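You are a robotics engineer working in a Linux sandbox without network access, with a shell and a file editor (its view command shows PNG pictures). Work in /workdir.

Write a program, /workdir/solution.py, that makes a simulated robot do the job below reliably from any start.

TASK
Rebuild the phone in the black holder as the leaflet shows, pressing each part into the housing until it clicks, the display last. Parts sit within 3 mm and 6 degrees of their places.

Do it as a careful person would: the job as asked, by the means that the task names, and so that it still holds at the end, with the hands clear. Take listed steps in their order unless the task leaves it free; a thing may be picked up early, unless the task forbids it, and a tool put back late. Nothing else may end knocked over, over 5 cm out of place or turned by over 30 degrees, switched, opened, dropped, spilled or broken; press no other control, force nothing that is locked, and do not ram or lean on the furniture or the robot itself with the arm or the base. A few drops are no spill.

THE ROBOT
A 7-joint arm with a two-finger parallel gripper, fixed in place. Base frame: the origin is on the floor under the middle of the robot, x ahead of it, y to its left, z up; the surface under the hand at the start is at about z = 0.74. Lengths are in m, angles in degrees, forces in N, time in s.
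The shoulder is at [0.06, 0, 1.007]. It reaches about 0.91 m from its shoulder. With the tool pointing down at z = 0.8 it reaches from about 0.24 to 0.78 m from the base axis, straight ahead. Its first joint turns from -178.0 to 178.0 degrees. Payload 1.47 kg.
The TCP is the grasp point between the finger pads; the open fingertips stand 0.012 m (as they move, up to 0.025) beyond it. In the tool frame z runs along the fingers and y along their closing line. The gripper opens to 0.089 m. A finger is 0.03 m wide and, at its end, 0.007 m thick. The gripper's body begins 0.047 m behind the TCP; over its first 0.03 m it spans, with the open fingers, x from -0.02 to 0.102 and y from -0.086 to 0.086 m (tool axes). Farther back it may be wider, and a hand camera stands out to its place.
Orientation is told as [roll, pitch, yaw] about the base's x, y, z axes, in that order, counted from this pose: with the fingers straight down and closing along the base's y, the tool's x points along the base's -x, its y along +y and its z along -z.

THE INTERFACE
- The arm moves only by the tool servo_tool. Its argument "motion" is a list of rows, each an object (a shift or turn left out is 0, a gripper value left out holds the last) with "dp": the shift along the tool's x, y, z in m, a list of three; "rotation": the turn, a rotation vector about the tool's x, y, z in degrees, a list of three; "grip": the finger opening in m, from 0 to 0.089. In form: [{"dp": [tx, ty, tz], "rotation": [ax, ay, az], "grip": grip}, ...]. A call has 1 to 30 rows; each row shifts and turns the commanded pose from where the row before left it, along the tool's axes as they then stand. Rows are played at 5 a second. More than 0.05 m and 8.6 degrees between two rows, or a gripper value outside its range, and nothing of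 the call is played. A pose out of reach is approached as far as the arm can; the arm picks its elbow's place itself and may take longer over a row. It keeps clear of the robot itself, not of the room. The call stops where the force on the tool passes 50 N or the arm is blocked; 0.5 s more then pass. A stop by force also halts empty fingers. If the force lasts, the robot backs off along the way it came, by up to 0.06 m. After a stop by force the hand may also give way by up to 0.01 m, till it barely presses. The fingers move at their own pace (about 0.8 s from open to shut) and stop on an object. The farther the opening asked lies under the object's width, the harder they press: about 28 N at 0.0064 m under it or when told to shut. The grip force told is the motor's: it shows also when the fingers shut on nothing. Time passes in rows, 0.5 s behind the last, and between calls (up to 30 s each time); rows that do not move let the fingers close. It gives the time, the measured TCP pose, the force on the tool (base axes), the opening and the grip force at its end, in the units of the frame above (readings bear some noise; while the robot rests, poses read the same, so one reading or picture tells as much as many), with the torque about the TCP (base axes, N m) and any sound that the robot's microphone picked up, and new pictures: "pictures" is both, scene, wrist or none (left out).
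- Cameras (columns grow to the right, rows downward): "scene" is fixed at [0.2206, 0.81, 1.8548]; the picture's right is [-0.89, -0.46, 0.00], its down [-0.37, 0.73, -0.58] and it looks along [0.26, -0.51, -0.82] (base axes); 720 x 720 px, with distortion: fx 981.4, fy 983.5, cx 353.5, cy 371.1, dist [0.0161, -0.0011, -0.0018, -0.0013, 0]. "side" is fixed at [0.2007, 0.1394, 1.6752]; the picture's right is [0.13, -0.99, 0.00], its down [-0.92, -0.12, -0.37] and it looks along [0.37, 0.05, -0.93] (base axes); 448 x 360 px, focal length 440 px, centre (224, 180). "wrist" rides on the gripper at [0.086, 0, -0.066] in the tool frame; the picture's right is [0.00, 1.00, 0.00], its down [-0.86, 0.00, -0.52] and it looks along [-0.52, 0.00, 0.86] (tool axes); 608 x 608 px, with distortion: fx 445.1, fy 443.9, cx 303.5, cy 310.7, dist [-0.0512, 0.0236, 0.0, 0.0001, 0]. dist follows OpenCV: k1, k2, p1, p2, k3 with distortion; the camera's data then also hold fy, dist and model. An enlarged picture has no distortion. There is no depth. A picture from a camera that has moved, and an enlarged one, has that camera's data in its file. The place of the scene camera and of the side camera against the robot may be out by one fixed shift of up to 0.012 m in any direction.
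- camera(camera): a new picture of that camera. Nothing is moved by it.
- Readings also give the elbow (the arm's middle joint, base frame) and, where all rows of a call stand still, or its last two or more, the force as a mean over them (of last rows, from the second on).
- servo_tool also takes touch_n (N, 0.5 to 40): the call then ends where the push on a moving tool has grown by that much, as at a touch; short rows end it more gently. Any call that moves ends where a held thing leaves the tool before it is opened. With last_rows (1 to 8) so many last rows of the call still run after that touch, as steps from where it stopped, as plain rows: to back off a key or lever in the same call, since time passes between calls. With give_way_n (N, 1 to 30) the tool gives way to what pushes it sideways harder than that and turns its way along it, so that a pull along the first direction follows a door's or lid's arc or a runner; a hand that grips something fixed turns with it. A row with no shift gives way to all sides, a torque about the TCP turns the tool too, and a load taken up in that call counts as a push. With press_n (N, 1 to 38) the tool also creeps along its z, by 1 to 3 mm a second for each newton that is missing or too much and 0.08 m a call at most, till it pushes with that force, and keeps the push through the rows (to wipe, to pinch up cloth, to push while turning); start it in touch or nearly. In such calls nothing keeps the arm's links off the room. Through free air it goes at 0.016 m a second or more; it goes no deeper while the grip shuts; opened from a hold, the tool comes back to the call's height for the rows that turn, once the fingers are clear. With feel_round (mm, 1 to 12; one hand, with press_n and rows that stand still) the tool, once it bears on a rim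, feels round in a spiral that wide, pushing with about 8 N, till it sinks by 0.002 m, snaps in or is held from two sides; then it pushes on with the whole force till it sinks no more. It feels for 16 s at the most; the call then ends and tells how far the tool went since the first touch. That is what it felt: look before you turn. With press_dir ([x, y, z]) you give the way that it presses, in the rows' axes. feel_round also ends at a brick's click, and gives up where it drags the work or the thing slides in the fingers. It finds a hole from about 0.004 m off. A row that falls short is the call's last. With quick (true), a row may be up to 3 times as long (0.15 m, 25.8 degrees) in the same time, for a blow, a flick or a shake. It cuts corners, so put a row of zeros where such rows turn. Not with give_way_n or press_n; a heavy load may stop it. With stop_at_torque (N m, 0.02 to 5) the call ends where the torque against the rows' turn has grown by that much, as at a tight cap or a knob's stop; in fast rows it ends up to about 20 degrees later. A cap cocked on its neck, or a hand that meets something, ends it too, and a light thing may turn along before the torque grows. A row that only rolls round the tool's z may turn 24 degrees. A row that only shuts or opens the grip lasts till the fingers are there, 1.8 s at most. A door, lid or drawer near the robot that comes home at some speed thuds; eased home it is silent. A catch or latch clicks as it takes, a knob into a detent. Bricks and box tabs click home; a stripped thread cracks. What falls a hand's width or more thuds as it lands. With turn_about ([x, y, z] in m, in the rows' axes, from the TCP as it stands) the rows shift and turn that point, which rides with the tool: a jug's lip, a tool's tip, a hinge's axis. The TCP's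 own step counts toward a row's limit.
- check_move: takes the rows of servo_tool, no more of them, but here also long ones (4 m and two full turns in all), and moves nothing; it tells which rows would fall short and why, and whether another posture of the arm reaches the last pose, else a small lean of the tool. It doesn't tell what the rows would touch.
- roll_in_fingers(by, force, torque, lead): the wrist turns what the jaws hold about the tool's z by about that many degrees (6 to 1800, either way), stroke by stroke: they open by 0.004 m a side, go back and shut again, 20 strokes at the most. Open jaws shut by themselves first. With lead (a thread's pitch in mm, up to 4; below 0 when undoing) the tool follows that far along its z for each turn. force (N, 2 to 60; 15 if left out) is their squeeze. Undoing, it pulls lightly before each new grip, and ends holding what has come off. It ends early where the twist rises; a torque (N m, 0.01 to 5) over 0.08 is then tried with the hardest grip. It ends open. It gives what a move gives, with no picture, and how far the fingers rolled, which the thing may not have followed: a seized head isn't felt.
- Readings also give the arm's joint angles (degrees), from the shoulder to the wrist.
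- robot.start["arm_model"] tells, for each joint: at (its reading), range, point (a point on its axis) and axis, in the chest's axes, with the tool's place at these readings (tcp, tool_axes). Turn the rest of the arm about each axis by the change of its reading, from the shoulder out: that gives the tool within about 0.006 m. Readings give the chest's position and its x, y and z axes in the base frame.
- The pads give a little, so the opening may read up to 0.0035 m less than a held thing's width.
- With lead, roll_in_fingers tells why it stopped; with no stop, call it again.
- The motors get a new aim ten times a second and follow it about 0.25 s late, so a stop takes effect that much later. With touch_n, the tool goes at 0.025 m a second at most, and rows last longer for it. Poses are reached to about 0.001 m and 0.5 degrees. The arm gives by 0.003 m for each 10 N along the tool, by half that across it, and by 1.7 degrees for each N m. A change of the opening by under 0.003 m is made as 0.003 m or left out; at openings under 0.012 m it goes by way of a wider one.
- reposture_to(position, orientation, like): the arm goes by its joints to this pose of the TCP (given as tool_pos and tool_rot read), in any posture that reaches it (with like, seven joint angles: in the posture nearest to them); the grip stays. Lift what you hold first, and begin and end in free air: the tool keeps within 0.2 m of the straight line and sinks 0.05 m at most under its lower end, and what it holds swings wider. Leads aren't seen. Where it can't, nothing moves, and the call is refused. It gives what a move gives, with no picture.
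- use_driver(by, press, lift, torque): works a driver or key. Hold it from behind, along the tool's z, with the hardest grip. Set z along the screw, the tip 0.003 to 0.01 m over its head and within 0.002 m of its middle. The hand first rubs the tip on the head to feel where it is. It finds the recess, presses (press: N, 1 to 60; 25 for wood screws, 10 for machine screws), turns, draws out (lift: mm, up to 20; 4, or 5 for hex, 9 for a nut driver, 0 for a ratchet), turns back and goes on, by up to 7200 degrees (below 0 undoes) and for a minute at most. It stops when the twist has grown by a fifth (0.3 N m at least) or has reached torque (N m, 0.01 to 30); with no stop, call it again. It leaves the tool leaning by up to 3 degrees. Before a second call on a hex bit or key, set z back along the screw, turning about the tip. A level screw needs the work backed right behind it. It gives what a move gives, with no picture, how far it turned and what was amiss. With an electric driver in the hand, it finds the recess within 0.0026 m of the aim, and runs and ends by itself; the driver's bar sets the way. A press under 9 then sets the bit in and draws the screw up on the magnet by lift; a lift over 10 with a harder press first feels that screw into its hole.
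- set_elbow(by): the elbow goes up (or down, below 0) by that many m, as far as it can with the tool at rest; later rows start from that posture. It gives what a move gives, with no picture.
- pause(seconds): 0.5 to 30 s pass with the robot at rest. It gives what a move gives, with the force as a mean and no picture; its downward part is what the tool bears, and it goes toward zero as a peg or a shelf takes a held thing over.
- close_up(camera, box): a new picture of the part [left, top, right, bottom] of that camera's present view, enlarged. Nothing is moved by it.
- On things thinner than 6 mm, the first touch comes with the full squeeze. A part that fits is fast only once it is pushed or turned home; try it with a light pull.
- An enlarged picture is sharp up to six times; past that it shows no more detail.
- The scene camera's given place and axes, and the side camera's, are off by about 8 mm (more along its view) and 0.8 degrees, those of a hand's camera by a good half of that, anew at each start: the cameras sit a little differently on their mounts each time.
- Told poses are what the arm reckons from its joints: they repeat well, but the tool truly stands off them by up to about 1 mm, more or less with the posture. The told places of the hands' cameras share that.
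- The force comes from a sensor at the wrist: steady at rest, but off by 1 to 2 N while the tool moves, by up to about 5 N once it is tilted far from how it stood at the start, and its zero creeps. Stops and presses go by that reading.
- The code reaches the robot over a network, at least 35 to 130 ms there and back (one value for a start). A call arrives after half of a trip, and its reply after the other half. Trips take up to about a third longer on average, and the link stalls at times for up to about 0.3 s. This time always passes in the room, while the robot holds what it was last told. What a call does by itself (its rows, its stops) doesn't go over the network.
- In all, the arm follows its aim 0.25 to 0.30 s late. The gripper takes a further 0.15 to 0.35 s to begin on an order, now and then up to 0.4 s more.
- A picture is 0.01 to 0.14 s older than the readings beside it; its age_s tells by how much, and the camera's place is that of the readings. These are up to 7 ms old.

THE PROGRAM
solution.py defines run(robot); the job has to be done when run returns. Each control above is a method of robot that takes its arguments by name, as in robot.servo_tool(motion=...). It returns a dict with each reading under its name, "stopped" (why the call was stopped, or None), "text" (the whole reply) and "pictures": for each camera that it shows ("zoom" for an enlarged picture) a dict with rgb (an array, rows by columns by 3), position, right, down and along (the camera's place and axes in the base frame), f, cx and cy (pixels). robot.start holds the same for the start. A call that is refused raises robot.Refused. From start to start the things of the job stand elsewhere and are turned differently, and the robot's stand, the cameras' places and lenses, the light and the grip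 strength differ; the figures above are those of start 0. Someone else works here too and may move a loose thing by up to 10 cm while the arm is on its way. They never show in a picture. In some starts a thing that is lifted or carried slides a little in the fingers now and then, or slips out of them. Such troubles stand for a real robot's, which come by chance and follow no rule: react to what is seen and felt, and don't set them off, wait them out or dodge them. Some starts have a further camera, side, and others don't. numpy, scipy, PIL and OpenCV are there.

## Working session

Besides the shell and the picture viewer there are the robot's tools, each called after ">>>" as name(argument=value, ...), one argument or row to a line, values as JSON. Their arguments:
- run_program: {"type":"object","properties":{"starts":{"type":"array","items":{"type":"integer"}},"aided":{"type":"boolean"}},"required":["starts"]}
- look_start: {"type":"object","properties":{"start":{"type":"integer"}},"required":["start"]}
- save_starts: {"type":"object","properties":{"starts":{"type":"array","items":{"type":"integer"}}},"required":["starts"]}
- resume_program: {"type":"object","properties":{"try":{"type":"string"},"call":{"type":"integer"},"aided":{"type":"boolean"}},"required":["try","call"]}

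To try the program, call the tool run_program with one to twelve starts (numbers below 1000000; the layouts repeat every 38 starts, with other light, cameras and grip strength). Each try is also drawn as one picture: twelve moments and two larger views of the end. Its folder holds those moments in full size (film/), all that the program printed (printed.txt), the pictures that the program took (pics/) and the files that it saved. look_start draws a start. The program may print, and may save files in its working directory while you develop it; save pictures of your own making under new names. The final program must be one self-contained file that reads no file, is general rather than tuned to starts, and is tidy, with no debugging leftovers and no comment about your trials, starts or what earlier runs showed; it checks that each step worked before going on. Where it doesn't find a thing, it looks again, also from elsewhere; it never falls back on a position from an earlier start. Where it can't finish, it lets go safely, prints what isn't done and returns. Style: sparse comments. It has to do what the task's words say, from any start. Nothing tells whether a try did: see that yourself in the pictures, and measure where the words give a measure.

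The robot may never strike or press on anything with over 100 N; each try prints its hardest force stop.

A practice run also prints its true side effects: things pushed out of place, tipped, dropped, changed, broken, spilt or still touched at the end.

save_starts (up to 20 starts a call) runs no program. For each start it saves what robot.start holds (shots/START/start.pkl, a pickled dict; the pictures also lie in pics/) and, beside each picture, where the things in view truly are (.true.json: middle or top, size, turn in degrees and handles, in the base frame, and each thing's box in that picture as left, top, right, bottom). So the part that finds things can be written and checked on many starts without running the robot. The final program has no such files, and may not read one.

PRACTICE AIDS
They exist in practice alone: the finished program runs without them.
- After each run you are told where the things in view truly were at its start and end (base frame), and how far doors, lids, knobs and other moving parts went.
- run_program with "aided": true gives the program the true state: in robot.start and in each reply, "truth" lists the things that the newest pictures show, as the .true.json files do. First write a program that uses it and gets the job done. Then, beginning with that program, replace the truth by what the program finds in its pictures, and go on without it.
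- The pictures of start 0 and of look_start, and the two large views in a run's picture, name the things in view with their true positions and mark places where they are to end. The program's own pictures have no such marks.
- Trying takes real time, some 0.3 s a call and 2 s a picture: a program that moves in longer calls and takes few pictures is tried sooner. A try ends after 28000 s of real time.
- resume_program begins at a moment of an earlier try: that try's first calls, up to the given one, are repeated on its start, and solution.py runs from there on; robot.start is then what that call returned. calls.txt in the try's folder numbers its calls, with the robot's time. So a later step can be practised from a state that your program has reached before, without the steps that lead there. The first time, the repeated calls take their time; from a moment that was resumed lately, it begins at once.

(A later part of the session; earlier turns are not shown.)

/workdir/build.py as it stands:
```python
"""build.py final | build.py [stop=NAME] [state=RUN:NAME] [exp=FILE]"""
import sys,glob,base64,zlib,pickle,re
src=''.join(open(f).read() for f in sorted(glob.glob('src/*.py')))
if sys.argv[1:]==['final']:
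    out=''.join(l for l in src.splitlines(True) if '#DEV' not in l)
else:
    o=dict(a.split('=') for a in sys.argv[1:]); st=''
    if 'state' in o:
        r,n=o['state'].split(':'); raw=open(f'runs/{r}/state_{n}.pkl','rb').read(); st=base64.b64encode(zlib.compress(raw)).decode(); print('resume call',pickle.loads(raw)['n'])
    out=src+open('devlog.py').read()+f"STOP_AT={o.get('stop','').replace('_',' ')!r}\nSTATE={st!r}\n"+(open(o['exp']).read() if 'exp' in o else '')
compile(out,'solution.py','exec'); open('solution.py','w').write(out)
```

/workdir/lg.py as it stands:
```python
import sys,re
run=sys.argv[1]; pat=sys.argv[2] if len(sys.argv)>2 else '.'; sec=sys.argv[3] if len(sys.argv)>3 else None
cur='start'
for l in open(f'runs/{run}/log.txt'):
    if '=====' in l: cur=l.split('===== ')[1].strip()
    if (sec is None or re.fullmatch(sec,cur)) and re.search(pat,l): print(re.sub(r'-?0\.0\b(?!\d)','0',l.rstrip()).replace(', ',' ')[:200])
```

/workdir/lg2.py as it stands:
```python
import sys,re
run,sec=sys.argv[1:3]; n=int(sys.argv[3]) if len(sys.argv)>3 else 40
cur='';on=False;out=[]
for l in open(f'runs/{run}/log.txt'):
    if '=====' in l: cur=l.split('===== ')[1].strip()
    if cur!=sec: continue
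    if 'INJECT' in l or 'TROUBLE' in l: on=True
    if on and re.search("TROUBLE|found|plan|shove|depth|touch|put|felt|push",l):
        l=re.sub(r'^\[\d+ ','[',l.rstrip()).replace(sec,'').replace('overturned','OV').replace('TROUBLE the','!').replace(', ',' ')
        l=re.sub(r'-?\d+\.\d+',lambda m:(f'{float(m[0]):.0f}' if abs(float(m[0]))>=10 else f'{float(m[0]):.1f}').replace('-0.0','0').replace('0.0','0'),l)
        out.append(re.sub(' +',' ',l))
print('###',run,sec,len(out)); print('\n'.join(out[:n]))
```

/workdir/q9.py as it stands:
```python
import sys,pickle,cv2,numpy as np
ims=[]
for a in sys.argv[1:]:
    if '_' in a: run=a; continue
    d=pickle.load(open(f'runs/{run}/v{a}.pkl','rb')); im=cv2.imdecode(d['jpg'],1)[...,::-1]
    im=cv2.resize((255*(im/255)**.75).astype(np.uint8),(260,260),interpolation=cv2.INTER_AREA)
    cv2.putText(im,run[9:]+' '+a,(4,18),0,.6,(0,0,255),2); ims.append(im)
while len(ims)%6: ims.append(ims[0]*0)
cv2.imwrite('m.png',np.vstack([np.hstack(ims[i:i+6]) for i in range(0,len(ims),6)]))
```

```bash
cd /workdir; python lg2.py 051_start49 "main board" 60
```

```text
### 051_start49 main board 81
[c116 p40] ! slipped out
[c123 p42] ! did not go in
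[c125 p42] plan [47 [0 0 54 1 10]] [223 -564 758 0 0 180]
[c129 p43] ! is not where it was seen
[c138 p45] found 2.4 [247 -563 757 0 0 -180]
[c138 p45] plan [87 [180 0 48 1 10]] [247 -563 757 0 0 -180]
[c141 p46] plan [39 [180 0 42 1 10]] [247 -564 759 0 0 -180]
[c146 p47] depth 2.5 1.5 [0.4 -0.9 0.6]
[c150 p47] ! slipped out
[c157 p49] found 2.4 [248 -563 758 0.8 0.8 -180]
[c157 p49] plan [106 [180 5.5 54 1 10]] [248 -563 758 0.8 0.8 -180]
[c160 p50] plan [62 [0 0 -12 1 10]] [248 -563 759 0 0 -180]
[c168 p51] depth 2.6 0.7 [0.2 -0.6 0.7]
[c172 p51] ! slipped out
[c179 p53] found 2.4 [248 -563 757 0 0 180]
[c179 p53] plan [106 [180 5.5 54 1 10]] [248 -563 757 0 0 180]
[c182 p54] plan [50 [90 -9.0 18 1 5]] [248 -564 759 0 0 180]
[c182 p54] shove [248 -564 759 0 0 180] [[52 [0 -51 25] [0 60 0]]]
[c187 p54] shoved [-0.3 -48 -0.3] [-0.2 -60 0] None
[c188 p54] ! had to be pushed into the open
[c193 p54] plan [29 [90 27 18 1 10]] [247 -612 759 0 0 180]
[c199 p55] ! is not where it was seen
[c206 p57] found 2.4 [248 -564 757 0 0 180]
[c206 p57] plan [75 [0 0 54 1 10]] [248 -564 757 0 0 180]
[c210 p58] plan [38 [0 0 48 1 10]] [247 -564 759 0 0 180]
[c215 p59] depth 2.4 1.5 [-0.5 1.3 0]
[c219 p59] ! slipped out
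[c226 p61] found 2.4 [247 -563 757 -0.2 -0.3 180]
[c226 p61] plan [84 [180 5.5 54 1 10]] [247 -563 757 -0.2 -0.3 180]
[c229 p62] plan [39 [180 0 42 1 10]] [247 -564 759 0 0 180]
[c237 p63] depth 2.3 1.2 [0.6 -1.0 0.9]
[c241 p63] ! slipped out
[c247 p65] found 2.4 [248 -564 757 0 0 180]
[c247 p65] plan [102 [180 5.5 54 1 10]] [248 -564 757 0 0 180]
[c250 p66] plan [63 [180 0 -18 1 10]] [248 -564 759 0 0 179]
[c250 p66] shove [248 -564 759 0 0 179] [[55 [0 -51 25] [0 60 0]]]
[c256 p66] shoved [-0.5 -49 -0.5] [-0.6 -60 0] None
[c257 p66] ! had to be pushed into the open
[c259 p66] plan [29 [90 27 18 1 10]] [247 -613 759 0 0 179]
[c264 p67] ! is not where it was seen
[c270 p69] found 2.4 [248 -564 757 0 0 180]
[c270 p69] plan [75 [0 0 54 1 10]] [248 -564 757 0 0 180]
[c273 p70] plan [38 [0 0 48 1 10]] [247 -564 759 0 0 180]
[c278 p71] depth 2.2 1.4 [-0.4 0.6 -0.1]
[c282 p71] ! slipped out
[c289 p73] found 2.4 [247 -564 757 0.7 0.5 -180]
[c289 p73] plan [90 [180 0 48 1 10]] [247 -564 757 0.7 0.5 -180]
[c292 p74] plan [39 [180 0 42 1 10]] [247 -564 759 0 0 -180]
[c301 p75] depth 3.4 2.4 [0.6 0.2 6.5]
[c305 p75] ! slipped out
[c312 p77] found 2.4 [248 -563 757 0 0 -179]
[c312 p77] plan [109 [180 5.5 54 1 10]] [248 -563 757 0 0 -179]
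[c315 p78] plan [63 [180 0 -18 1 10]] [248 -563 759 0 0 -179]
[c315 p78] shove [248 -563 759 0 0 -179] [[58 [-2.9 -51 25] [0 60 0]]]
[c320 p78] shoved [0.5 -49 -0.2] [0.6 -60 0] None
[c321 p78] ! had to be pushed into the open
[c323 p78] plan [29 [90 27 18 1 10]] [249 -612 759 0 0 -179]
[c329 p79] ! is not where it was seen
[c336 p81] found 2.4 [248 -564 757 0 0 -180]
[c336 p81] plan [76 [0 0 54 1 10]] [248 -564 757 0 0 -180]
```

```bash
cd /workdir && cp final_v5.py solution.py; python lg.py 051_start49 . "main board" | head -24; python q9.py 051_start49 38 39 40 41 42 46; for a in "051_start42 vibration motor" "051_start42 loudspeaker" "051_start54 motor bracket" "051_start66 selfie camera" "051_start66 earpiece" "051_start66 charging module"; do set -- $a; r=$1; shift; python lg2.py $r "$*" 26 | cut -c1-110; done
```

```text
[136 c99 p37] ===== main board
[136 c99 p37] plan main board [11.89 [90 0 0 1 10]] [537.35 -501.91 753.97 0 0 -167.37]
[143 c103 p38] sight main board [[0.8 [-0.27 0.42 -0.6 -0.36 -0.23 0.05]]]
[143 c103 p38] plan main board [11.89 [90 0 0 1 10]] [537.71 -502.26 753.36 -0.4 0.48 -167.31]
[146 c106 p39] sight main board [[0.89 [-0.06 0.28 0.42 0 0 0.01]]]
[151 c109 p39] depth 4.36 2.4 [-0.04 -0.11 0.08]
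[157 c114 p40] sight main board [[0.88 [-0.73 -0.39 -0.14 0 0 -0.16]]]
[162 c116 p40] TROUBLE the main board slipped out
[166 c119 p41] sight main board [[0.09 [0.21 0.52 0.8 -0.2 -0.07 -0.14]] [0.13 [1.86 2.56 -0.96 0 0 -117.55]] [0.14 [-6.59 -5.82 -1.15 1.61 -4.67 -95.81]] [0.1 [0.22 0.51 0.79 0.15 0.31 179.87]]]
[171 c123 p42] sight housing [[0.94 [0.45 -0.27 0.47 0 0 -0.13]]]
[171 c123 p42] TROUBLE the main board did not go in
[173 c125 p42] plan main board [46.95 [0 0 54 1 10]] [223.36 -563.78 758.39 0 0 179.84]
[181 c129 p43] sight main board [[0.12 [1.04 -0.85 1.53 -0.81 -0.32 -0.06]] [0.21 [-14.13 1.84 1.11 0.15 3.77 28.66]] [0.16 [-15.51 5.47 1.25 -5.57 2.89 146.17]] [0.12 [1.42 0.02 8.48 -0.5 1.27 179.9]
[181 c129 p43] TROUBLE the main board is not where it was seen
[183 c130 p43] eased [-0.56 1.38] [-0.62 1.4 -0.96]
[184 c131 p43] eased [-0.62 1.4] [-0.59 1.42 -0.98]
[185 c132 p43] eased [-0.59 1.42] [-0.59 1.36 -0.98]
[194 c138 p45] sight main board [[0.92 [0.1 -0.34 -1.66 0 0 0.44]]]
[194 c138 p45] found main board 2.4 [247.37 -563.16 757.2 0 0 -179.69]
[194 c138 p45] plan main board [86.56 [180 0 48 1 10]] [247.37 -563.16 757.2 0 0 -179.69]
[201 c141 p46] sight main board [[0.98 [0.12 0.59 0.11 0 0 -0.04]]]
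[201 c141 p46] plan main board [38.82 [180 0 42 1 10]] [247.37 -563.71 758.86 0 0 -179.73]
[204 c144 p47] sight main board [[0.93 [0.07 -0.15 -1.43 0 0 0.03]]]
[208 c146 p47] depth 2.51 1.46 [0.4 -0.9 0.6]
### 051_start42 vibration motor 54
[c487 p110] ! slipped out
[c493 p111] felt -0.6
[c499 p111] push [1.1 0.8 1.2 -0.7 0.5 -0.1] [-7.8 -3.4 27] False
[c505 p112] ! did not go in
[c507 p112] plan [43 [90 0 -18 1 10]] [557 212 758 0 0 -90]
[c510 p113] ! is not where it was seen
[c516 p115] found 4.2 [555 176 754 0 0 -90]
[c516 p115] plan [242 [180 0 54 1 10]] [555 176 754 0 0 -90]
[c523 p116] touch 1.9 -1.6
[c524 p116] plan [85 [180 0 54 1 10]] [556 176 756 0 0 -90]
[c529 p117] depth 1.5 0.8 [0.2 0 0.3]
[c536 p118] ! slipped out
[c546 p119] felt -0.3
[c552 p119] push [0.1 0.3 1.1 -0.5 0.8 -0.1] [-7.9 -2.9 29] False
[c559 p120] ! did not go in
[c561 p120] plan [56 [180 0 48 1 10]] [557 212 758 0 0 -90]
[c564 p121] ! is not where it was seen
[c591 p142] found 4.2 [551 172 750 13 -8.0 -89]
[c591 p142] plan [381 [270 0 0 1 10]] [551 172 750 13 -8.0 -89]
[c594 p143] ! is not where it was seen
[c621 p164] found 4.2 [551 173 750 12 -9.6 -90]
[c621 p164] plan [334 [0 0 48 0.5 10]] [551 173 750 12 -9.6 -90]
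[c624 p165] plan [107 [270 0 0 1 10]] [554 172 757 36 -33 -86]
[c632 p166] ! is no longer where it was
[c634 p166] plan [125 [90 0 0 1 10]] [554 172 757 36 -33 -86]
[c638 p167] plan [63 [0 0 48 0 10]] [548 172 757 -18 23 -85]
### 051_start42 loudspeaker 116
[c1042 p318] ! slipped out
[c1049 p320] found 4.6 [495 134 750 0 0 -102]
[c1049 p320] plan [9.5 [180 0 6 1 10]] [495 134 750 0 0 -102]
[c1055 p321] touch -1.5 0.5
[c1056 p321] plan [9.5 [180 0 6 1 10]] [495 133 745 0 0 -103]
[c1063 p322] depth 4.5 2.4 [0.6 -0.4 -0.1]
[c1075 p326] put [-0.3 -0.1 4.2 -0.1 -0.1 -0.1]
[c1086 p328] ! did not go in
[c1088 p328] plan [37 [180 0 60 1 10]] [558 172 757 0 0 -90]
[c1094 p329] touch -1.4 2.9
[c1095 p329] plan [9.5 [180 0 6 1 10]] [558 175 761 0 0 -90]
[c1105 p330] depth 4.5 2.4 [0.3 -0.6 -0.1]
[c1117 p334] put [0.4 0.5 4.1 -0.1 0 0]
[c1128 p336] ! did not go in
[c1130 p336] plan [27 [180 0 42 1 10]] [558 174 758 0 0 -90]
[c1136 p337] touch -1.5 2.8
[c1137 p337] plan [9.5 [180 0 6 1 10]] [558 174 761 0 0 -90]
[c1146 p338] depth 3.8 1.9 [0.4 -0.3 -0.1]
[c1174 p344] put [-0.2 0.5 4.0 0.3 0 -0.1]
[c1185 p346] ! did not go in
[c1187 p346] plan [41 [180 0 60 1 10]] [558 172 757 0 0 -90]
[c1193 p347] touch -1.1 2.8
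[c1194 p347] plan [9.4 [180 0 0 1 10]] [559 175 761 0 0 -90]
[c1202 p348] depth 4.1 2.2 [0.4 -0.3 0.4]
[c1216 p353] put [0.1 0.1 3.9 0.1 0 0.1]
[c1227 p355] ! did not go in
### 051_start54 motor bracket 17
[c827 p165] ! slipped out
[c834 p167] ! did not go in
[c836 p167] plan [97 [0 0 36 1 10]] [559 251 760 0 0 -91]
[c840 p168] ! is not where it was seen
[c854 p178] found OV 0.8 [572 318 741 0 0 -96]
[c854 p178] plan OV [122 [180 0 60 1 10]] [572 318 741 0 0 -96]
[c860 p179] touch 1.8 1.8
[c861 p179] plan OV [84 [180 0 60 1 10]] [572 317 742 0 0 -95]
[c867 p180] depth 0.4 -0.1 [-0.2 0.1 1.0]
[c871 p180] ! OV slipped out
[c887 p190] found OV 0.8 [571 318 741 0 0 -96]
[c887 p190] plan OV [155 [180 12 60 1 10]] [571 318 741 0 0 -96]
[c893 p191] touch 0.9 0.9
[c894 p191] plan OV [124 [180 12 60 1 10]] [572 317 741 0 0 -95]
[c899 p192] depth 0.4 -0.1 [0.4 0.2 1.3]
[c903 p192] ! OV slipped out
[c1046 p297] ! is nowhere to be seen
### 051_start66 selfie camera 47
[c236 p63] ! slipped out
[c251 p73] found OV 4.6 [713 134 759 0 0 179]
[c251 p73] plan OV [51 [270 -1.0 60 1 10]] [713 134 759 0 0 179]
[c258 p74] touch 1.1 1.1
[c259 p74] plan OV [29 [270 -1.0 60 1 10]] [713 135 760 0 0 -179]
[c265 p75] depth 2.4 1.9 [-0.1 0.3 0.5]
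[c268 p75] ! OV slipped out
[c284 p86] found OV 4.6 [659 120 759 0 0 -180]
[c284 p86] plan OV [18 [90 -1.0 60 1 10]] [659 120 759 0 0 -180]
[c290 p87] touch 4.6 4.6
[c291 p87] ! OV is not where it was seen
[c333 p121] found OV 10 [648 120 759 0 0 -90]
[c333 p121] plan OV [18 [180 -1.0 60 1 10]] [648 120 759 0 0 -90]
[c339 p122] touch -8.2 -8.2
[c340 p122] ! OV is not where it was seen
[c355 p132] found OV 4.6 [715 134 759 0 0 -172]
[c355 p132] plan OV [83 [180 -1.0 18 1 10]] [715 134 759 0 0 -172]
[c358 p133] plan OV [53 [0 -1.0 60 1 10]] [714 136 759 0 0 95]
[c358 p133] shove OV [714 136 759 0 0 95] [[37 [-23 0 27] [60 0 0]]]
[c363 p133] shoved [0 15 1.6] [-5.4 60 0] stopped in row 7: the force on the tool changed by as much as was as
[c364 p133] ! OV had to be pushed into the open
[c366 p133] plan OV [37 [0 0 60 1 10]] [714 150 759 0 0 95]
[c372 p134] plan OV [52 [0 -1.0 60 1 10]] [716 146 759 0 0 91]
[c377 p135] depth 0.9 0.5 [-0.3 -0.2 0.8]
[c381 p135] ! OV slipped out
[c405 p154] found OV 10 [728 132 762 0 0 -90]
### 051_start66 earpiece 106
[c1030 p614] ! slipped out
[c1042 p621] found 4.6 [715 127 758 0 0 -179]
[c1042 p621] plan [39 [90 1.0 24 1 10]] [715 127 758 0 0 -179]
[c1049 p622] touch -6.1 -5.3
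[c1050 p622] ! is not where it was seen
[c1069 p636] found OV 20 [649 120 759 0 0 -89]
[c1069 p636] plan OV [18 [180 -1.0 60 1 10]] [649 120 759 0 0 -89]
[c1076 p637] touch -7.2 -7.2
[c1077 p637] ! OV is not where it was seen
[c1145 p697] found OV 4.6 [672 -27 755 0 0 -86]
[c1145 p697] plan OV [18 [0 -6.0 60 1 10]] [672 -27 755 0 0 -86]
[c1151 p698] touch 0.9 0.9
[c1152 p698] plan OV [18 [0 -6.0 60 1 10]] [672 -26 756 0 0 -87]
[c1158 p699] depth 4.5 3.8 [0.1 -0.2 -0.1]
[c1179 p702] found 4.6 [464 127 742 0 0 -74]
[c1179 p702] plan [10 [0 0 0 1 10]] [464 127 742 0 0 -74]
[c1186 p703] touch -1.0 -0.3
[c1187 p703] plan [10 [0 0 0 1 10]] [464 127 741 0 0 -74]
[c1193 p704] depth 4.2 2.3 [0 -0.1 -0.1]
[c1206 p708] put [0.6 0.3 4.8 -0.1 -0.1 -0.2]
[c1217 p710] ! did not go in
[c1219 p710] plan [42 [90 -1.0 18 1 10]] [716 139 758 0 0 -90]
[c1225 p711] touch 2.2 2.5
[c1226 p711] plan [12 [0 0 0 1 10]] [716 139 761 0 0 -81]
[c1232 p712] ! is no longer where it was
[c1234 p712] plan [25 [180 0 0 1 10]] [716 139 761 0 0 -81]
### 051_start66 charging module 3
[c2102 p876] ! slipped out
[c2272 p978] ! is nowhere to be seen
[c2450 p1083] ! is nowhere to be seenException ignored on flushing sys.stdout:
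BrokenPipeError: [Errno 32] Broken pipe
```

View /workdir/m.png

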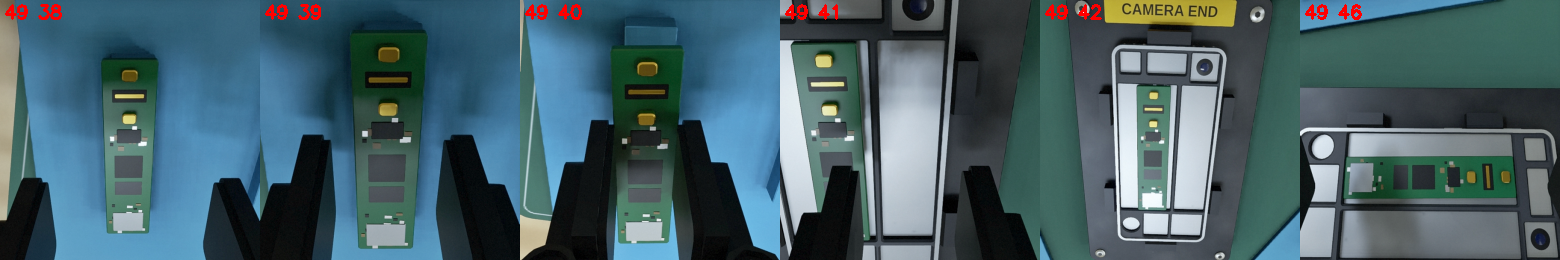

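```bash
cd /workdir && python build.py final && python unused.py; awk 'length>120{print FILENAME": "FNR": "length}' solution.py; grep -n "DEV\|log(\|log_\|checkpoint\|truth\|open(" solution.py; wc -l solution.py
```

```text
unused ['__repr__', '_', 'run', '__init__']
1647 solution.py
```

```bash
cd /workdir && cp solution.py final_v6.py && rm -rf src_v6 && cp -r src src_v6
```

```text
(no output)
```

>>> run_program(
  starts=[72,74],
)

```text
start 72: the program ran to its end; ended at 771 s after 606 calls; force stops 0; side effects: none; picture: runs/052_start72/film.png
truly, at the start (base frame, m): phone housing middle [0.371, -0.56, 0.755], turned -162.0 degrees; main board middle [0.521, -0.523, 0.754], turned -162.0 degrees; flat battery middle [0.62, -0.407, 0.742], turned 9.0 degrees; main camera middle [0.028, -0.564, 0.754], turned -167.0 degrees; earpiece middle [0.019, -0.494, 0.754], turned -177.0 degrees; selfie camera middle [-0.027, -0.571, 0.754], turned -178.0 degrees; loudspeaker middle [0.087, -0.4, 0.754], turned -168.0 degrees; charging module middle [0.017, -0.409, 0.754], turned -179.0 degrees; vibration motor middle [-0.036, -0.502, 0.754], turned -173.0 degrees; shield can middle [0.327, -0.442, 0.753], turned -160.0 degrees; display link middle [0.38, -0.427, 0.753], turned -169.0 degrees; link cover middle [0.433, -0.412, 0.752], turned -161.0 degrees; motor bracket middle [0.491, -0.396, 0.752], turned -168.0 degrees; display panel middle [0.105, -0.523, 0.752], turned -175.0 degrees; large parts board middle [0.431, -0.496, 0.746], turned -164.0 degrees; small parts board middle [0.038, -0.487, 0.746], turned -173.0 degrees
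truly, at the end (base frame, m): phone housing middle [0.24, -0.56, 0.757], turned 180.0 degrees; main board middle [0.222, -0.563, 0.758], turned 180.0 degrees; flat battery middle [0.251, -0.563, 0.758], turned 180.0 degrees; main camera middle [0.22, -0.614, 0.758], turned 178.0 degrees; earpiece middle [0.241, -0.615, 0.758], turned 180.0 degrees; charging module middle [0.244, -0.509, 0.758], turned 180.0 degrees; shield can middle [0.222, -0.555, 0.76], turned 180.0 degrees; link cover middle [0.222, -0.591, 0.761], turned 180.0 degrees; motor bracket middle [0.251, -0.509, 0.76], turned -180.0 degrees; display panel middle [0.24, -0.56, 0.762], turned -180.0 degrees; large parts board middle [0.431, -0.496, 0.746], turned -164.0 degrees; small parts board middle [0.038, -0.487, 0.746], turned -173.0 degrees; phone leaflet middle [0.192, -0.827, 0.873], turned -179.0 degrees
The phone is rebuilt.

start 74: the program ran to its end; ended at 806 s after 635 calls; force stops 0; side effects: none; picture: runs/052_start74/film.png
truly, at the start (base frame, m): phone housing middle [0.616, 0.344, 0.755], turned -88.0 degrees; main board middle [0.622, 0.5, 0.754], turned -87.0 degrees; flat battery middle [0.673, 0.451, 0.752], turned -156.0 degrees; main camera middle [0.741, 0.044, 0.754], turned -74.0 degrees; earpiece middle [0.672, 0.031, 0.754], turned -84.0 degrees; selfie camera middle [0.751, -0.01, 0.754], turned -85.0 degrees; loudspeaker middle [0.575, 0.095, 0.754], turned -75.0 degrees; charging module middle [0.587, 0.026, 0.754], turned -86.0 degrees; vibration motor middle [0.682, -0.023, 0.754], turned -80.0 degrees; shield can middle [0.491, 0.335, 0.753], turned -86.0 degrees; display link middle [0.491, 0.39, 0.753], turned -95.0 degrees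; link cover middle [0.492, 0.445, 0.752], turned -87.0 degrees; motor bracket middle [0.492, 0.505, 0.752], turned -94.0 degrees; display panel middle [0.697, 0.119, 0.752], turned -82.0 degrees; small parts board middle [0.664, 0.05, 0.746], turned -80.0 degrees; large parts board middle [0.572, 0.42, 0.746], turned -90.0 degrees
truly, at the end (base frame, m): phone housing middle [0.66, 0.24, 0.757], turned -90.0 degrees; main board middle [0.662, 0.222, 0.758], turned -90.0 degrees; flat battery middle [0.662, 0.251, 0.758], turned -90.0 degrees; loudspeaker middle [0.608, 0.223, 0.758], turned -90.0 degrees; charging module middle [0.608, 0.244, 0.758], turned -89.0 degrees; shield can middle [0.654, 0.222, 0.76], turned -90.0 degrees; link cover middle [0.69, 0.222, 0.761], turned -89.0 degrees; motor bracket middle [0.608, 0.251, 0.76], turned -90.0 degrees; display panel middle [0.66, 0.24, 0.762], turned -90.0 degrees; small parts board middle [0.664, 0.05, 0.746], turned -80.0 degrees; large parts board middle [0.572, 0.42, 0.746], turned -90.0 degrees; phone leaflet middle [0.925, 0.209, 0.873], turned -89.0 degrees
Trying again: the housing slipped out.
The phone is rebuilt.
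```

>>> run_program(
  starts=[76,79,82,85,88,91,94,97,100,103],
)

```text
start 76: the program ran to its end; ended at 758 s after 598 calls; force stops 0; side effects: none; picture: runs/053_start76/film.png
truly, at the start (base frame, m): phone housing middle [0.67, 0.32, 0.755], turned -88.0 degrees; main board middle [0.675, 0.475, 0.754], turned -88.0 degrees; flat battery middle [0.436, 0.208, 0.742], turned -168.0 degrees; main camera middle [0.665, -0.041, 0.754], turned -79.0 degrees; earpiece middle [0.595, -0.047, 0.754], turned -89.0 degrees; selfie camera middle [0.67, -0.095, 0.754], turned -90.0 degrees; loudspeaker middle [0.503, 0.025, 0.754], turned -80.0 degrees; charging module middle [0.51, -0.044, 0.754], turned -91.0 degrees; vibration motor middle [0.6, -0.102, 0.754], turned -85.0 degrees; shield can middle [0.545, 0.31, 0.753], turned -86.0 degrees; display link middle [0.545, 0.365, 0.753], turned -95.0 degrees; link cover middle [0.545, 0.42, 0.752], turned -87.0 degrees; motor bracket middle [0.545, 0.48, 0.752], turned -94.0 degrees; display panel middle [0.628, 0.038, 0.752], turned -87.0 degrees; small parts board middle [0.588, -0.027, 0.746], turned -85.0 degrees; large parts board middle [0.625, 0.395, 0.746], turned -90.0 degrees
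truly, at the end (base frame, m): phone housing middle [0.61, 0.19, 0.757], turned -90.0 degrees; main board middle [0.612, 0.172, 0.758], turned -90.0 degrees; flat battery middle [0.612, 0.201, 0.758], turned -90.0 degrees; main camera middle [0.663, 0.17, 0.758], turned -90.0 degrees; earpiece middle [0.665, 0.191, 0.758], turned -90.0 degrees; loudspeaker middle [0.558, 0.173, 0.758], turned -90.0 degrees; charging module middle [0.558, 0.194, 0.758], turned -90.0 degrees; shield can middle [0.604, 0.172, 0.76], turned -90.0 degrees; link cover middle [0.64, 0.172, 0.761], turned -90.0 degrees; motor bracket middle [0.558, 0.201, 0.76], turned -89.0 degrees; display panel middle [0.61, 0.19, 0.762], turned -90.0 degrees; large parts board middle [0.625, 0.395, 0.746], turned -90.0 degrees; small parts board middle [0.588, -0.027, 0.746], turned -85.0 degrees; phone leaflet middle [0.873, 0.267, 0.873], turned -91.0 degrees
The phone is rebuilt.

start 79: the program ran to its end; ended at 853 s after 610 calls; force stops 0; side effects: none; picture: runs/053_start79/film.png
truly, at the start (base frame, m): phone housing middle [0.444, -0.525, 0.755], turned 161.0 degrees; main board middle [0.587, -0.585, 0.754], turned 161.0 degrees; flat battery middle [0.304, -0.666, 0.742], turned 89.0 degrees; main camera middle [0.007, -0.544, 0.754], turned 159.0 degrees; earpiece middle [0.039, -0.482, 0.754], turned 149.0 degrees; selfie camera middle [-0.042, -0.519, 0.754], turned 148.0 degrees; loudspeaker middle [0.149, -0.442, 0.754], turned 158.0 degrees; charging module middle [0.087, -0.41, 0.754], turned 147.0 degrees; vibration motor middle [-0.01, -0.457, 0.754], turned 153.0 degrees; shield can middle [0.48, -0.404, 0.753], turned 163.0 degrees; display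 link middle [0.531, -0.424, 0.753], turned 154.0 degrees; link cover middle [0.582, -0.444, 0.752], turned 162.0 degrees; motor bracket middle [0.638, -0.466, 0.752], turned 155.0 degrees; display panel middle [0.094, -0.555, 0.752], turned 151.0 degrees; large parts board middle [0.53, -0.51, 0.746], turned 159.0 degrees
truly, at the end (base frame, m): phone housing middle [0.29, -0.56, 0.757], turned 180.0 degrees; main board middle [0.272, -0.562, 0.758], turned 180.0 degrees; flat battery middle [0.301, -0.562, 0.758], turned 180.0 degrees; main camera middle [0.27, -0.613, 0.758], turned 180.0 degrees; earpiece middle [0.291, -0.615, 0.758], turned -180.0 degrees; loudspeaker middle [0.273, -0.508, 0.758], turned -180.0 degrees; charging module middle [0.294, -0.508, 0.758], turned 180.0 degrees; shield can middle [0.272, -0.554, 0.76], turned 179.0 degrees; display link middle [0.272, -0.59, 0.759], turned 179.0 degrees; link cover middle [0.272, -0.59, 0.761], turned -180.0 degrees; motor bracket middle [0.301, -0.508, 0.76], turned -180.0 degrees; display panel middle [0.29, -0.56, 0.762], turned -180.0 degrees; phone leaflet middle [0.304, -0.793, 0.873], turned 179.0 degrees; small parts board middle [0.059, -0.486, 0.746], turned 153.0 degrees; large parts board middle [0.53, -0.51, 0.746], turned 159.0 degrees
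The phone is rebuilt.

start 82: the program ran to its end; ended at 864 s after 644 calls; force stops 0; side effects: none; picture: runs/053_start82/film.png
truly, at the start (base frame, m): phone housing middle [0.622, 0.38, 0.755], turned -71.0 degrees; main board middle [0.581, 0.53, 0.754], turned -71.0 degrees; flat battery middle [0.433, 0.53, 0.75], turned -133.0 degrees; main camera middle [0.655, -0.04, 0.754], turned -93.0 degrees; earpiece middle [0.586, -0.029, 0.754], turned -103.0 degrees; selfie camera middle [0.646, -0.095, 0.754], turned -104.0 degrees; loudspeaker middle [0.515, 0.063, 0.754], turned -94.0 degrees; charging module middle [0.503, -0.006, 0.754], turned -105.0 degrees; vibration motor middle [0.577, -0.083, 0.754], turned -99.0 degrees; shield can middle [0.505, 0.334, 0.753], turned -69.0 degrees; display link middle [0.489, 0.386, 0.753], turned -78.0 degrees; link cover middle [0.473, 0.439, 0.752], turned -70.0 degrees; motor bracket middle [0.456, 0.496, 0.752], turned -75.0 degrees; display panel middle [0.638, 0.045, 0.752], turned -101.0 degrees
truly, at the end (base frame, m): phone housing middle [0.61, 0.19, 0.757], turned -90.0 degrees; main board middle [0.612, 0.173, 0.758], turned -91.0 degrees; flat battery middle [0.612, 0.202, 0.758], turned -90.0 degrees; main camera middle [0.663, 0.171, 0.758], turned -92.0 degrees; earpiece middle [0.665, 0.191, 0.758], turned -92.0 degrees; loudspeaker middle [0.558, 0.173, 0.758], turned -90.0 degrees; charging module middle [0.558, 0.194, 0.758], turned -90.0 degrees; shield can middle [0.604, 0.173, 0.76], turned -91.0 degrees; display link middle [0.64, 0.172, 0.759], turned -88.0 degrees; link cover middle [0.64, 0.172, 0.761], turned -91.0 degrees; motor bracket middle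 [0.558, 0.201, 0.76], turned -91.0 degrees; display panel middle [0.61, 0.19, 0.762], turned -90.0 degrees; small parts board middle [0.584, -0.009, 0.746], turned -99.0 degrees; phone leaflet middle [0.856, 0.248, 0.873], turned -87.0 degrees; large parts board middle [0.557, 0.439, 0.746], turned -73.0 degrees
The phone is rebuilt.

start 85: the program ran to its end; ended at 790 s after 634 calls; force stops 0; side effects: none; picture: runs/053_start85/film.png
truly, at the start (base frame, m): phone housing middle [0.711, 0.354, 0.755], turned -79.0 degrees; main board middle [0.692, 0.507, 0.754], turned -79.0 degrees; flat battery middle [0.548, 0.417, 0.751], turned -98.0 degrees; main camera middle [0.706, -0.042, 0.754], turned -89.0 degrees; earpiece middle [0.636, -0.036, 0.754], turned -99.0 degrees; selfie camera middle [0.701, -0.097, 0.754], turned -100.0 degrees; loudspeaker middle [0.558, 0.051, 0.754], turned -90.0 degrees; charging module middle [0.552, -0.019, 0.754], turned -101.0 degrees; vibration motor middle [0.632, -0.091, 0.754], turned -95.0 degrees; shield can middle [0.589, 0.324, 0.753], turned -77.0 degrees; display link middle [0.581, 0.379, 0.753], turned -86.0 degrees; link cover middle [0.573, 0.433, 0.753], turned -80.0 degrees; motor bracket middle [0.563, 0.492, 0.752], turned -85.0 degrees; display panel middle [0.683, 0.042, 0.752], turned -97.0 degrees; green wide plug middle [0.482, -0.363, 0.744], turned -90.0 degrees; green usb cable middle [0.402, -0.385, 0.742]
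truly, at the end (base frame, m): phone housing middle [0.66, 0.19, 0.757], turned -90.0 degrees; main board middle [0.662, 0.172, 0.758], turned -90.0 degrees; flat battery middle [0.662, 0.201, 0.758], turned -90.0 degrees; main camera middle [0.713, 0.17, 0.758], turned -90.0 degrees; earpiece middle [0.715, 0.191, 0.758], turned -90.0 degrees; loudspeaker middle [0.608, 0.173, 0.758], turned -90.0 degrees; charging module middle [0.608, 0.194, 0.758], turned -88.0 degrees; shield can middle [0.654, 0.172, 0.76], turned -90.0 degrees; display link middle [0.69, 0.172, 0.759], turned -93.0 degrees; link cover middle [0.69, 0.172, 0.761], turned 89.0 degrees; motor bracket middle [0.608, 0.201, 0.76], turned -90.0 degrees; display panel middle [0.66, 0.19, 0.762], turned -90.0 degrees; small parts board middle [0.633, -0.016, 0.746], turned -95.0 degrees; phone leaflet middle [0.919, 0.136, 0.873], turned -91.0 degrees; large parts board middle [0.655, 0.421, 0.746], turned -81.0 degrees
The phone is rebuilt.

start 88: the program ran to its end; ended at 932 s after 671 calls; force stops 0; side effects: none; picture: runs/053_start88/film.png
truly, at the start (base frame, m): phone housing middle [0.639, 0.13, 0.755], turned -112.0 degrees; main board middle [0.708, 0.269, 0.754], turned -112.0 degrees; flat battery middle [0.627, 0.303, 0.751], turned 41.0 degrees; main camera middle [0.712, -0.229, 0.754], turned -98.0 degrees; earpiece middle [0.644, -0.212, 0.754], turned -108.0 degrees; selfie camera middle [0.698, -0.282, 0.754], turned -109.0 degrees; loudspeaker middle [0.581, -0.113, 0.754], turned -99.0 degrees; charging module middle [0.564, -0.181, 0.754], turned -110.0 degrees; vibration motor middle [0.63, -0.265, 0.754], turned -104.0 degrees; shield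 can middle [0.521, 0.173, 0.753], turned -110.0 degrees; display link middle [0.544, 0.223, 0.753], turned -119.0 degrees; link cover middle [0.567, 0.273, 0.752], turned -111.0 degrees; motor bracket middle [0.591, 0.327, 0.753], turned -118.0 degrees; display panel middle [0.703, -0.142, 0.752], turned -106.0 degrees; small parts board middle [0.644, -0.191, 0.746], turned -104.0 degrees; green wide plug middle [0.532, -0.563, 0.744], turned -90.0 degrees
truly, at the end (base frame, m): phone housing middle [0.71, -0.009, 0.757], turned -90.0 degrees; main board middle [0.712, -0.027, 0.758], turned -90.0 degrees; flat battery middle [0.712, 0.002, 0.758], turned -90.0 degrees; main camera middle [0.763, -0.029, 0.758], turned -90.0 degrees; earpiece middle [0.765, -0.008, 0.758], turned -90.0 degrees; loudspeaker middle [0.658, -0.026, 0.758], turned -89.0 degrees; charging module middle [0.658, -0.005, 0.758], turned -90.0 degrees; shield can middle [0.704, -0.027, 0.76], turned -89.0 degrees; link cover middle [0.74, -0.027, 0.761], turned 90.0 degrees; motor bracket middle [0.658, 0.002, 0.76], turned -88.0 degrees; display panel middle [0.71, -0.009, 0.762], turned -90.0 degrees; small parts board middle [0.644, -0.191, 0.746], turned -104.0 degrees; phone leaflet middle [0.96, -0.107, 0.873], turned -87.0 degrees; large parts board middle [0.629, 0.217, 0.746], turned -114.0 degrees
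Trying again: the battery is not where it was seen.
Trying again: the link cover is not where it was seen.
The phone is rebuilt.

start 91: the program ran to its end; ended at 960 s after 695 calls; force stops 0; side effects: none; picture: runs/053_start91/film.png
truly, at the start (base frame, m): phone housing middle [0.586, 0.235, 0.755], turned -111.0 degrees; main board middle [0.651, 0.375, 0.754], turned -111.0 degrees; flat battery middle [0.469, 0.385, 0.746], turned 18.0 degrees; main camera middle [0.682, -0.178, 0.754], turned -92.0 degrees; earpiece middle [0.613, -0.169, 0.754], turned -102.0 degrees; selfie camera middle [0.675, -0.233, 0.754], turned -103.0 degrees; loudspeaker middle [0.54, -0.077, 0.754], turned -93.0 degrees; charging module middle [0.53, -0.147, 0.754], turned -104.0 degrees; vibration motor middle [0.605, -0.223, 0.754], turned -98.0 degrees; shield can middle [0.467, 0.275, 0.753], turned -109.0 degrees; display link middle [0.489, 0.326, 0.753], turned -118.0 degrees; link cover middle [0.51, 0.376, 0.752], turned -110.0 degrees; motor bracket middle [0.534, 0.431, 0.752], turned -117.0 degrees; display panel middle [0.664, -0.093, 0.752], turned -100.0 degrees; small parts board middle [0.611, -0.148, 0.746], turned -98.0 degrees
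truly, at the end (base frame, m): phone housing middle [0.61, 0.09, 0.757], turned -90.0 degrees; main board middle [0.612, 0.072, 0.758], turned -90.0 degrees; flat battery middle [0.612, 0.101, 0.758], turned -90.0 degrees; loudspeaker middle [0.558, 0.073, 0.758], turned -90.0 degrees; charging module middle [0.558, 0.094, 0.758], turned -90.0 degrees; shield can middle [0.604, 0.072, 0.76], turned -91.0 degrees; link cover middle [0.64, 0.072, 0.761], turned -90.0 degrees; motor bracket middle [0.558, 0.101, 0.76], turned -90.0 degrees; display panel middle [0.61, 0.09, 0.762], turned -90.0 degrees; phone leaflet middle [0.867, 0.115, 0.873], turned -89.0 degrees; large parts board middle [0.574, 0.322, 0.746], turned -113.0 degrees; small parts board middle [0.611, -0.148, 0.746], turned -98.0 degrees
Trying again: the battery slipped out.
Trying again: the vibration motor slipped out.
The phone is rebuilt.

start 94: the program ran to its end; ended at 796 s after 614 calls; force stops 0; side effects: none; picture: runs/053_start94/film.png
truly, at the start (base frame, m): phone housing middle [0.695, 0.247, 0.755], turned -96.0 degrees; main board middle [0.721, 0.4, 0.754], turned -96.0 degrees; flat battery middle [0.714, 0.506, 0.742], turned -87.0 degrees; main camera middle [0.69, -0.052, 0.754], turned -53.0 degrees; earpiece middle [0.63, -0.088, 0.754], turned -63.0 degrees; selfie camera middle [0.718, -0.099, 0.754], turned -64.0 degrees; loudspeaker middle [0.516, -0.063, 0.754], turned -54.0 degrees; charging module middle [0.552, -0.123, 0.754], turned -65.0 degrees; vibration motor middle [0.658, -0.135, 0.754], turned -59.0 degrees; shield can middle [0.569, 0.255, 0.753], turned -94.0 degrees; display link middle [0.577, 0.31, 0.753], turned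 -103.0 degrees; link cover middle [0.585, 0.364, 0.752], turned -95.0 degrees; motor bracket middle [0.593, 0.423, 0.752], turned -102.0 degrees; display panel middle [0.622, 0.003, 0.752], turned -61.0 degrees; large parts board middle [0.661, 0.328, 0.746], turned -98.0 degrees
truly, at the end (base frame, m): phone housing middle [0.66, 0.14, 0.757], turned -90.0 degrees; main board middle [0.662, 0.122, 0.758], turned -90.0 degrees; flat battery middle [0.662, 0.151, 0.758], turned -90.0 degrees; main camera middle [0.714, 0.12, 0.758], turned -90.0 degrees; earpiece middle [0.715, 0.141, 0.758], turned -90.0 degrees; loudspeaker middle [0.608, 0.123, 0.758], turned -90.0 degrees; charging module middle [0.608, 0.144, 0.758], turned -90.0 degrees; shield can middle [0.654, 0.122, 0.76], turned -90.0 degrees; link cover middle [0.69, 0.122, 0.761], turned -90.0 degrees; motor bracket middle [0.608, 0.151, 0.76], turned -90.0 degrees; display panel middle [0.66, 0.14, 0.762], turned -90.0 degrees; large parts board middle [0.661, 0.328, 0.746], turned -98.0 degrees; small parts board middle [0.615, -0.073, 0.746], turned -59.0 degrees; phone leaflet middle [0.926, 0.122, 0.873], turned -92.0 degrees
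The phone is rebuilt.

start 97: the program ran to its end; ended at 60 s after 31 calls; force stops 0; side effects: none; picture: runs/053_start97/film.png
truly, at the start (base frame, m): phone housing middle [0.41, -0.534, 0.755], turned 172.0 degrees; main board middle [0.561, -0.566, 0.754], turned 172.0 degrees; flat battery middle [0.558, -0.472, 0.746], turned -176.0 degrees; main camera middle [0.055, -0.596, 0.754], turned -174.0 degrees; earpiece middle [0.055, -0.526, 0.754], turned 176.0 degrees; selfie camera middle [0.0, -0.596, 0.754], turned 175.0 degrees; loudspeaker middle [0.135, -0.441, 0.754], turned -175.0 degrees; charging module middle [0.065, -0.441, 0.754], turned 174.0 degrees; vibration motor middle [0.0, -0.526, 0.754], turned -180.0 degrees; shield can middle [0.422, -0.409, 0.753], turned 174.0 degrees; display link middle [0.476, -0.419, 0.753], turned 165.0 degrees; link cover middle [0.53, -0.428, 0.752], turned 173.0 degrees; motor bracket middle [0.589, -0.439, 0.752], turned 166.0 degrees; display panel middle [0.137, -0.566, 0.752], turned 178.0 degrees
truly, at the end (base frame, m): phone housing middle [0.41, -0.534, 0.755], turned 172.0 degrees; main board middle [0.561, -0.566, 0.754], turned 172.0 degrees; flat battery middle [0.558, -0.472, 0.746], turned -176.0 degrees; main camera middle [0.055, -0.596, 0.754], turned -174.0 degrees; earpiece middle [0.055, -0.526, 0.754], turned 176.0 degrees; selfie camera middle [0.0, -0.596, 0.754], turned 175.0 degrees; loudspeaker middle [0.135, -0.441, 0.754], turned -175.0 degrees; charging module middle [0.065, -0.441, 0.754], turned 174.0 degrees; vibration motor middle [0.0, -0.526, 0.754], turned -180.0 degrees; shield can middle [0.422, -0.409, 0.753], turned 174.0 degrees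; display link middle [0.476, -0.419, 0.753], turned 165.0 degrees; link cover middle [0.53, -0.428, 0.752], turned 173.0 degrees; motor bracket middle [0.589, -0.439, 0.752], turned 166.0 degrees; display panel middle [0.137, -0.566, 0.752], turned 178.0 degrees; phone leaflet middle [0.334, -0.774, 0.873], turned 178.0 degrees; small parts board middle [0.075, -0.521, 0.746], turned -180.0 degrees
Stopped: the hand did not get where it was going.
The housing is not fitted.
The main board is not fitted.
The battery is not fitted.
The selfie camera is not fitted.
The earpiece is not fitted.
The main camera is not fitted.
The vibration motor is not fitted.
The charging module is not fitted.
The loudspeaker is not fitted.
The display link is not fitted.
The shield can is not fitted.
The motor bracket is not fitted.
The link cover is not fitted.
The display is not fitted.

start 100: the program ran to its end; ended at 825 s after 628 calls; force stops 0; side effects: none; picture: runs/053_start100/film.png
truly, at the start (base frame, m): phone housing middle [0.682, 0.403, 0.755], turned -59.0 degrees; main board middle [0.611, 0.541, 0.754], turned -60.0 degrees; flat battery middle [0.592, 0.473, 0.751], turned -16.0 degrees; main camera middle [0.725, 0.034, 0.754], turned -89.0 degrees; earpiece middle [0.656, 0.04, 0.754], turned -99.0 degrees; selfie camera middle [0.72, -0.021, 0.754], turned -100.0 degrees; loudspeaker middle [0.578, 0.127, 0.754], turned -90.0 degrees; charging module middle [0.572, 0.058, 0.754], turned -101.0 degrees; vibration motor middle [0.651, -0.015, 0.754], turned -95.0 degrees; shield can middle [0.577, 0.334, 0.753], turned -57.0 degrees; display link middle [0.55, 0.382, 0.753], turned -66.0 degrees; link cover middle [0.524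, 0.43, 0.752], turned -58.0 degrees; motor bracket middle [0.495, 0.483, 0.752], turned -65.0 degrees; display panel middle [0.703, 0.118, 0.752], turned -97.0 degrees; green wide plug middle [0.482, -0.313, 0.744], turned -90.0 degrees; green usb cable middle [0.402, -0.335, 0.742]
truly, at the end (base frame, m): phone housing middle [0.66, 0.24, 0.757], turned -90.0 degrees; main board middle [0.662, 0.223, 0.758], turned -90.0 degrees; flat battery middle [0.662, 0.252, 0.758], turned -90.0 degrees; main camera middle [0.713, 0.221, 0.758], turned -90.0 degrees; earpiece middle [0.715, 0.241, 0.758], turned -89.0 degrees; loudspeaker middle [0.608, 0.223, 0.758], turned -90.0 degrees; charging module middle [0.608, 0.244, 0.758], turned -90.0 degrees; shield can middle [0.654, 0.223, 0.76], turned -90.0 degrees; link cover middle [0.69, 0.222, 0.761], turned -89.0 degrees; motor bracket middle [0.608, 0.251, 0.76], turned -90.0 degrees; display panel middle [0.66, 0.24, 0.762], turned -90.0 degrees; small parts board middle [0.653, 0.06, 0.746], turned -95.0 degrees; large parts board middle [0.606, 0.447, 0.746], turned -61.0 degrees; phone leaflet middle [0.923, 0.192, 0.873], turned -93.0 degrees
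The phone is rebuilt.

start 103: the program ran to its end; ended at 889 s after 636 calls; force stops 0; side effects: none; picture: runs/053_start103/film.png
truly, at the start (base frame, m): phone housing middle [0.647, 0.351, 0.755], turned -67.0 degrees; main board middle [0.597, 0.498, 0.754], turned -67.0 degrees; flat battery middle [0.586, 0.487, 0.757], turned 79.0 degrees; main camera middle [0.681, -0.008, 0.754], turned -61.0 degrees; earpiece middle [0.617, -0.036, 0.754], turned -71.0 degrees; selfie camera middle [0.703, -0.059, 0.754], turned -72.0 degrees; loudspeaker middle [0.507, 0.004, 0.754], turned -62.0 degrees; charging module middle [0.535, -0.061, 0.754], turned -73.0 degrees; vibration motor middle [0.639, -0.087, 0.754], turned -67.0 degrees; shield can middle [0.534, 0.298, 0.753], turned -65.0 degrees; display link middle [0.514, 0.349, 0.753], turned -74.0 degrees; link cover middle [0.495, 0.4, 0.752], turned -66.0 degrees; motor bracket middle [0.473, 0.457, 0.752], turned -73.0 degrees; display panel middle [0.621, 0.055, 0.752], turned -69.0 degrees; large parts board middle [0.578, 0.406, 0.746], turned -69.0 degrees; phone clip middle [0.566, 0.638, 0.788], turned -90.0 degrees
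truly, at the end (base frame, m): phone housing middle [0.66, 0.19, 0.757], turned -90.0 degrees; main board middle [0.662, 0.172, 0.758], turned -90.0 degrees; flat battery middle [0.662, 0.201, 0.758], turned -90.0 degrees; loudspeaker middle [0.608, 0.173, 0.758], turned -90.0 degrees; charging module middle [0.608, 0.194, 0.758], turned -88.0 degrees; shield can middle [0.654, 0.172, 0.76], turned -90.0 degrees; link cover middle [0.69, 0.172, 0.761], turned -90.0 degrees; motor bracket middle [0.608, 0.201, 0.76], turned -90.0 degrees; display panel middle [0.66, 0.19, 0.762], turned -90.0 degrees; phone leaflet middle [0.912, 0.157, 0.873], turned -86.0 degrees; small parts board middle [0.605, -0.02, 0.746], turned -67.0 degrees; large parts board middle [0.578, 0.406, 0.746], turned -69.0 degrees
The phone is rebuilt.
```

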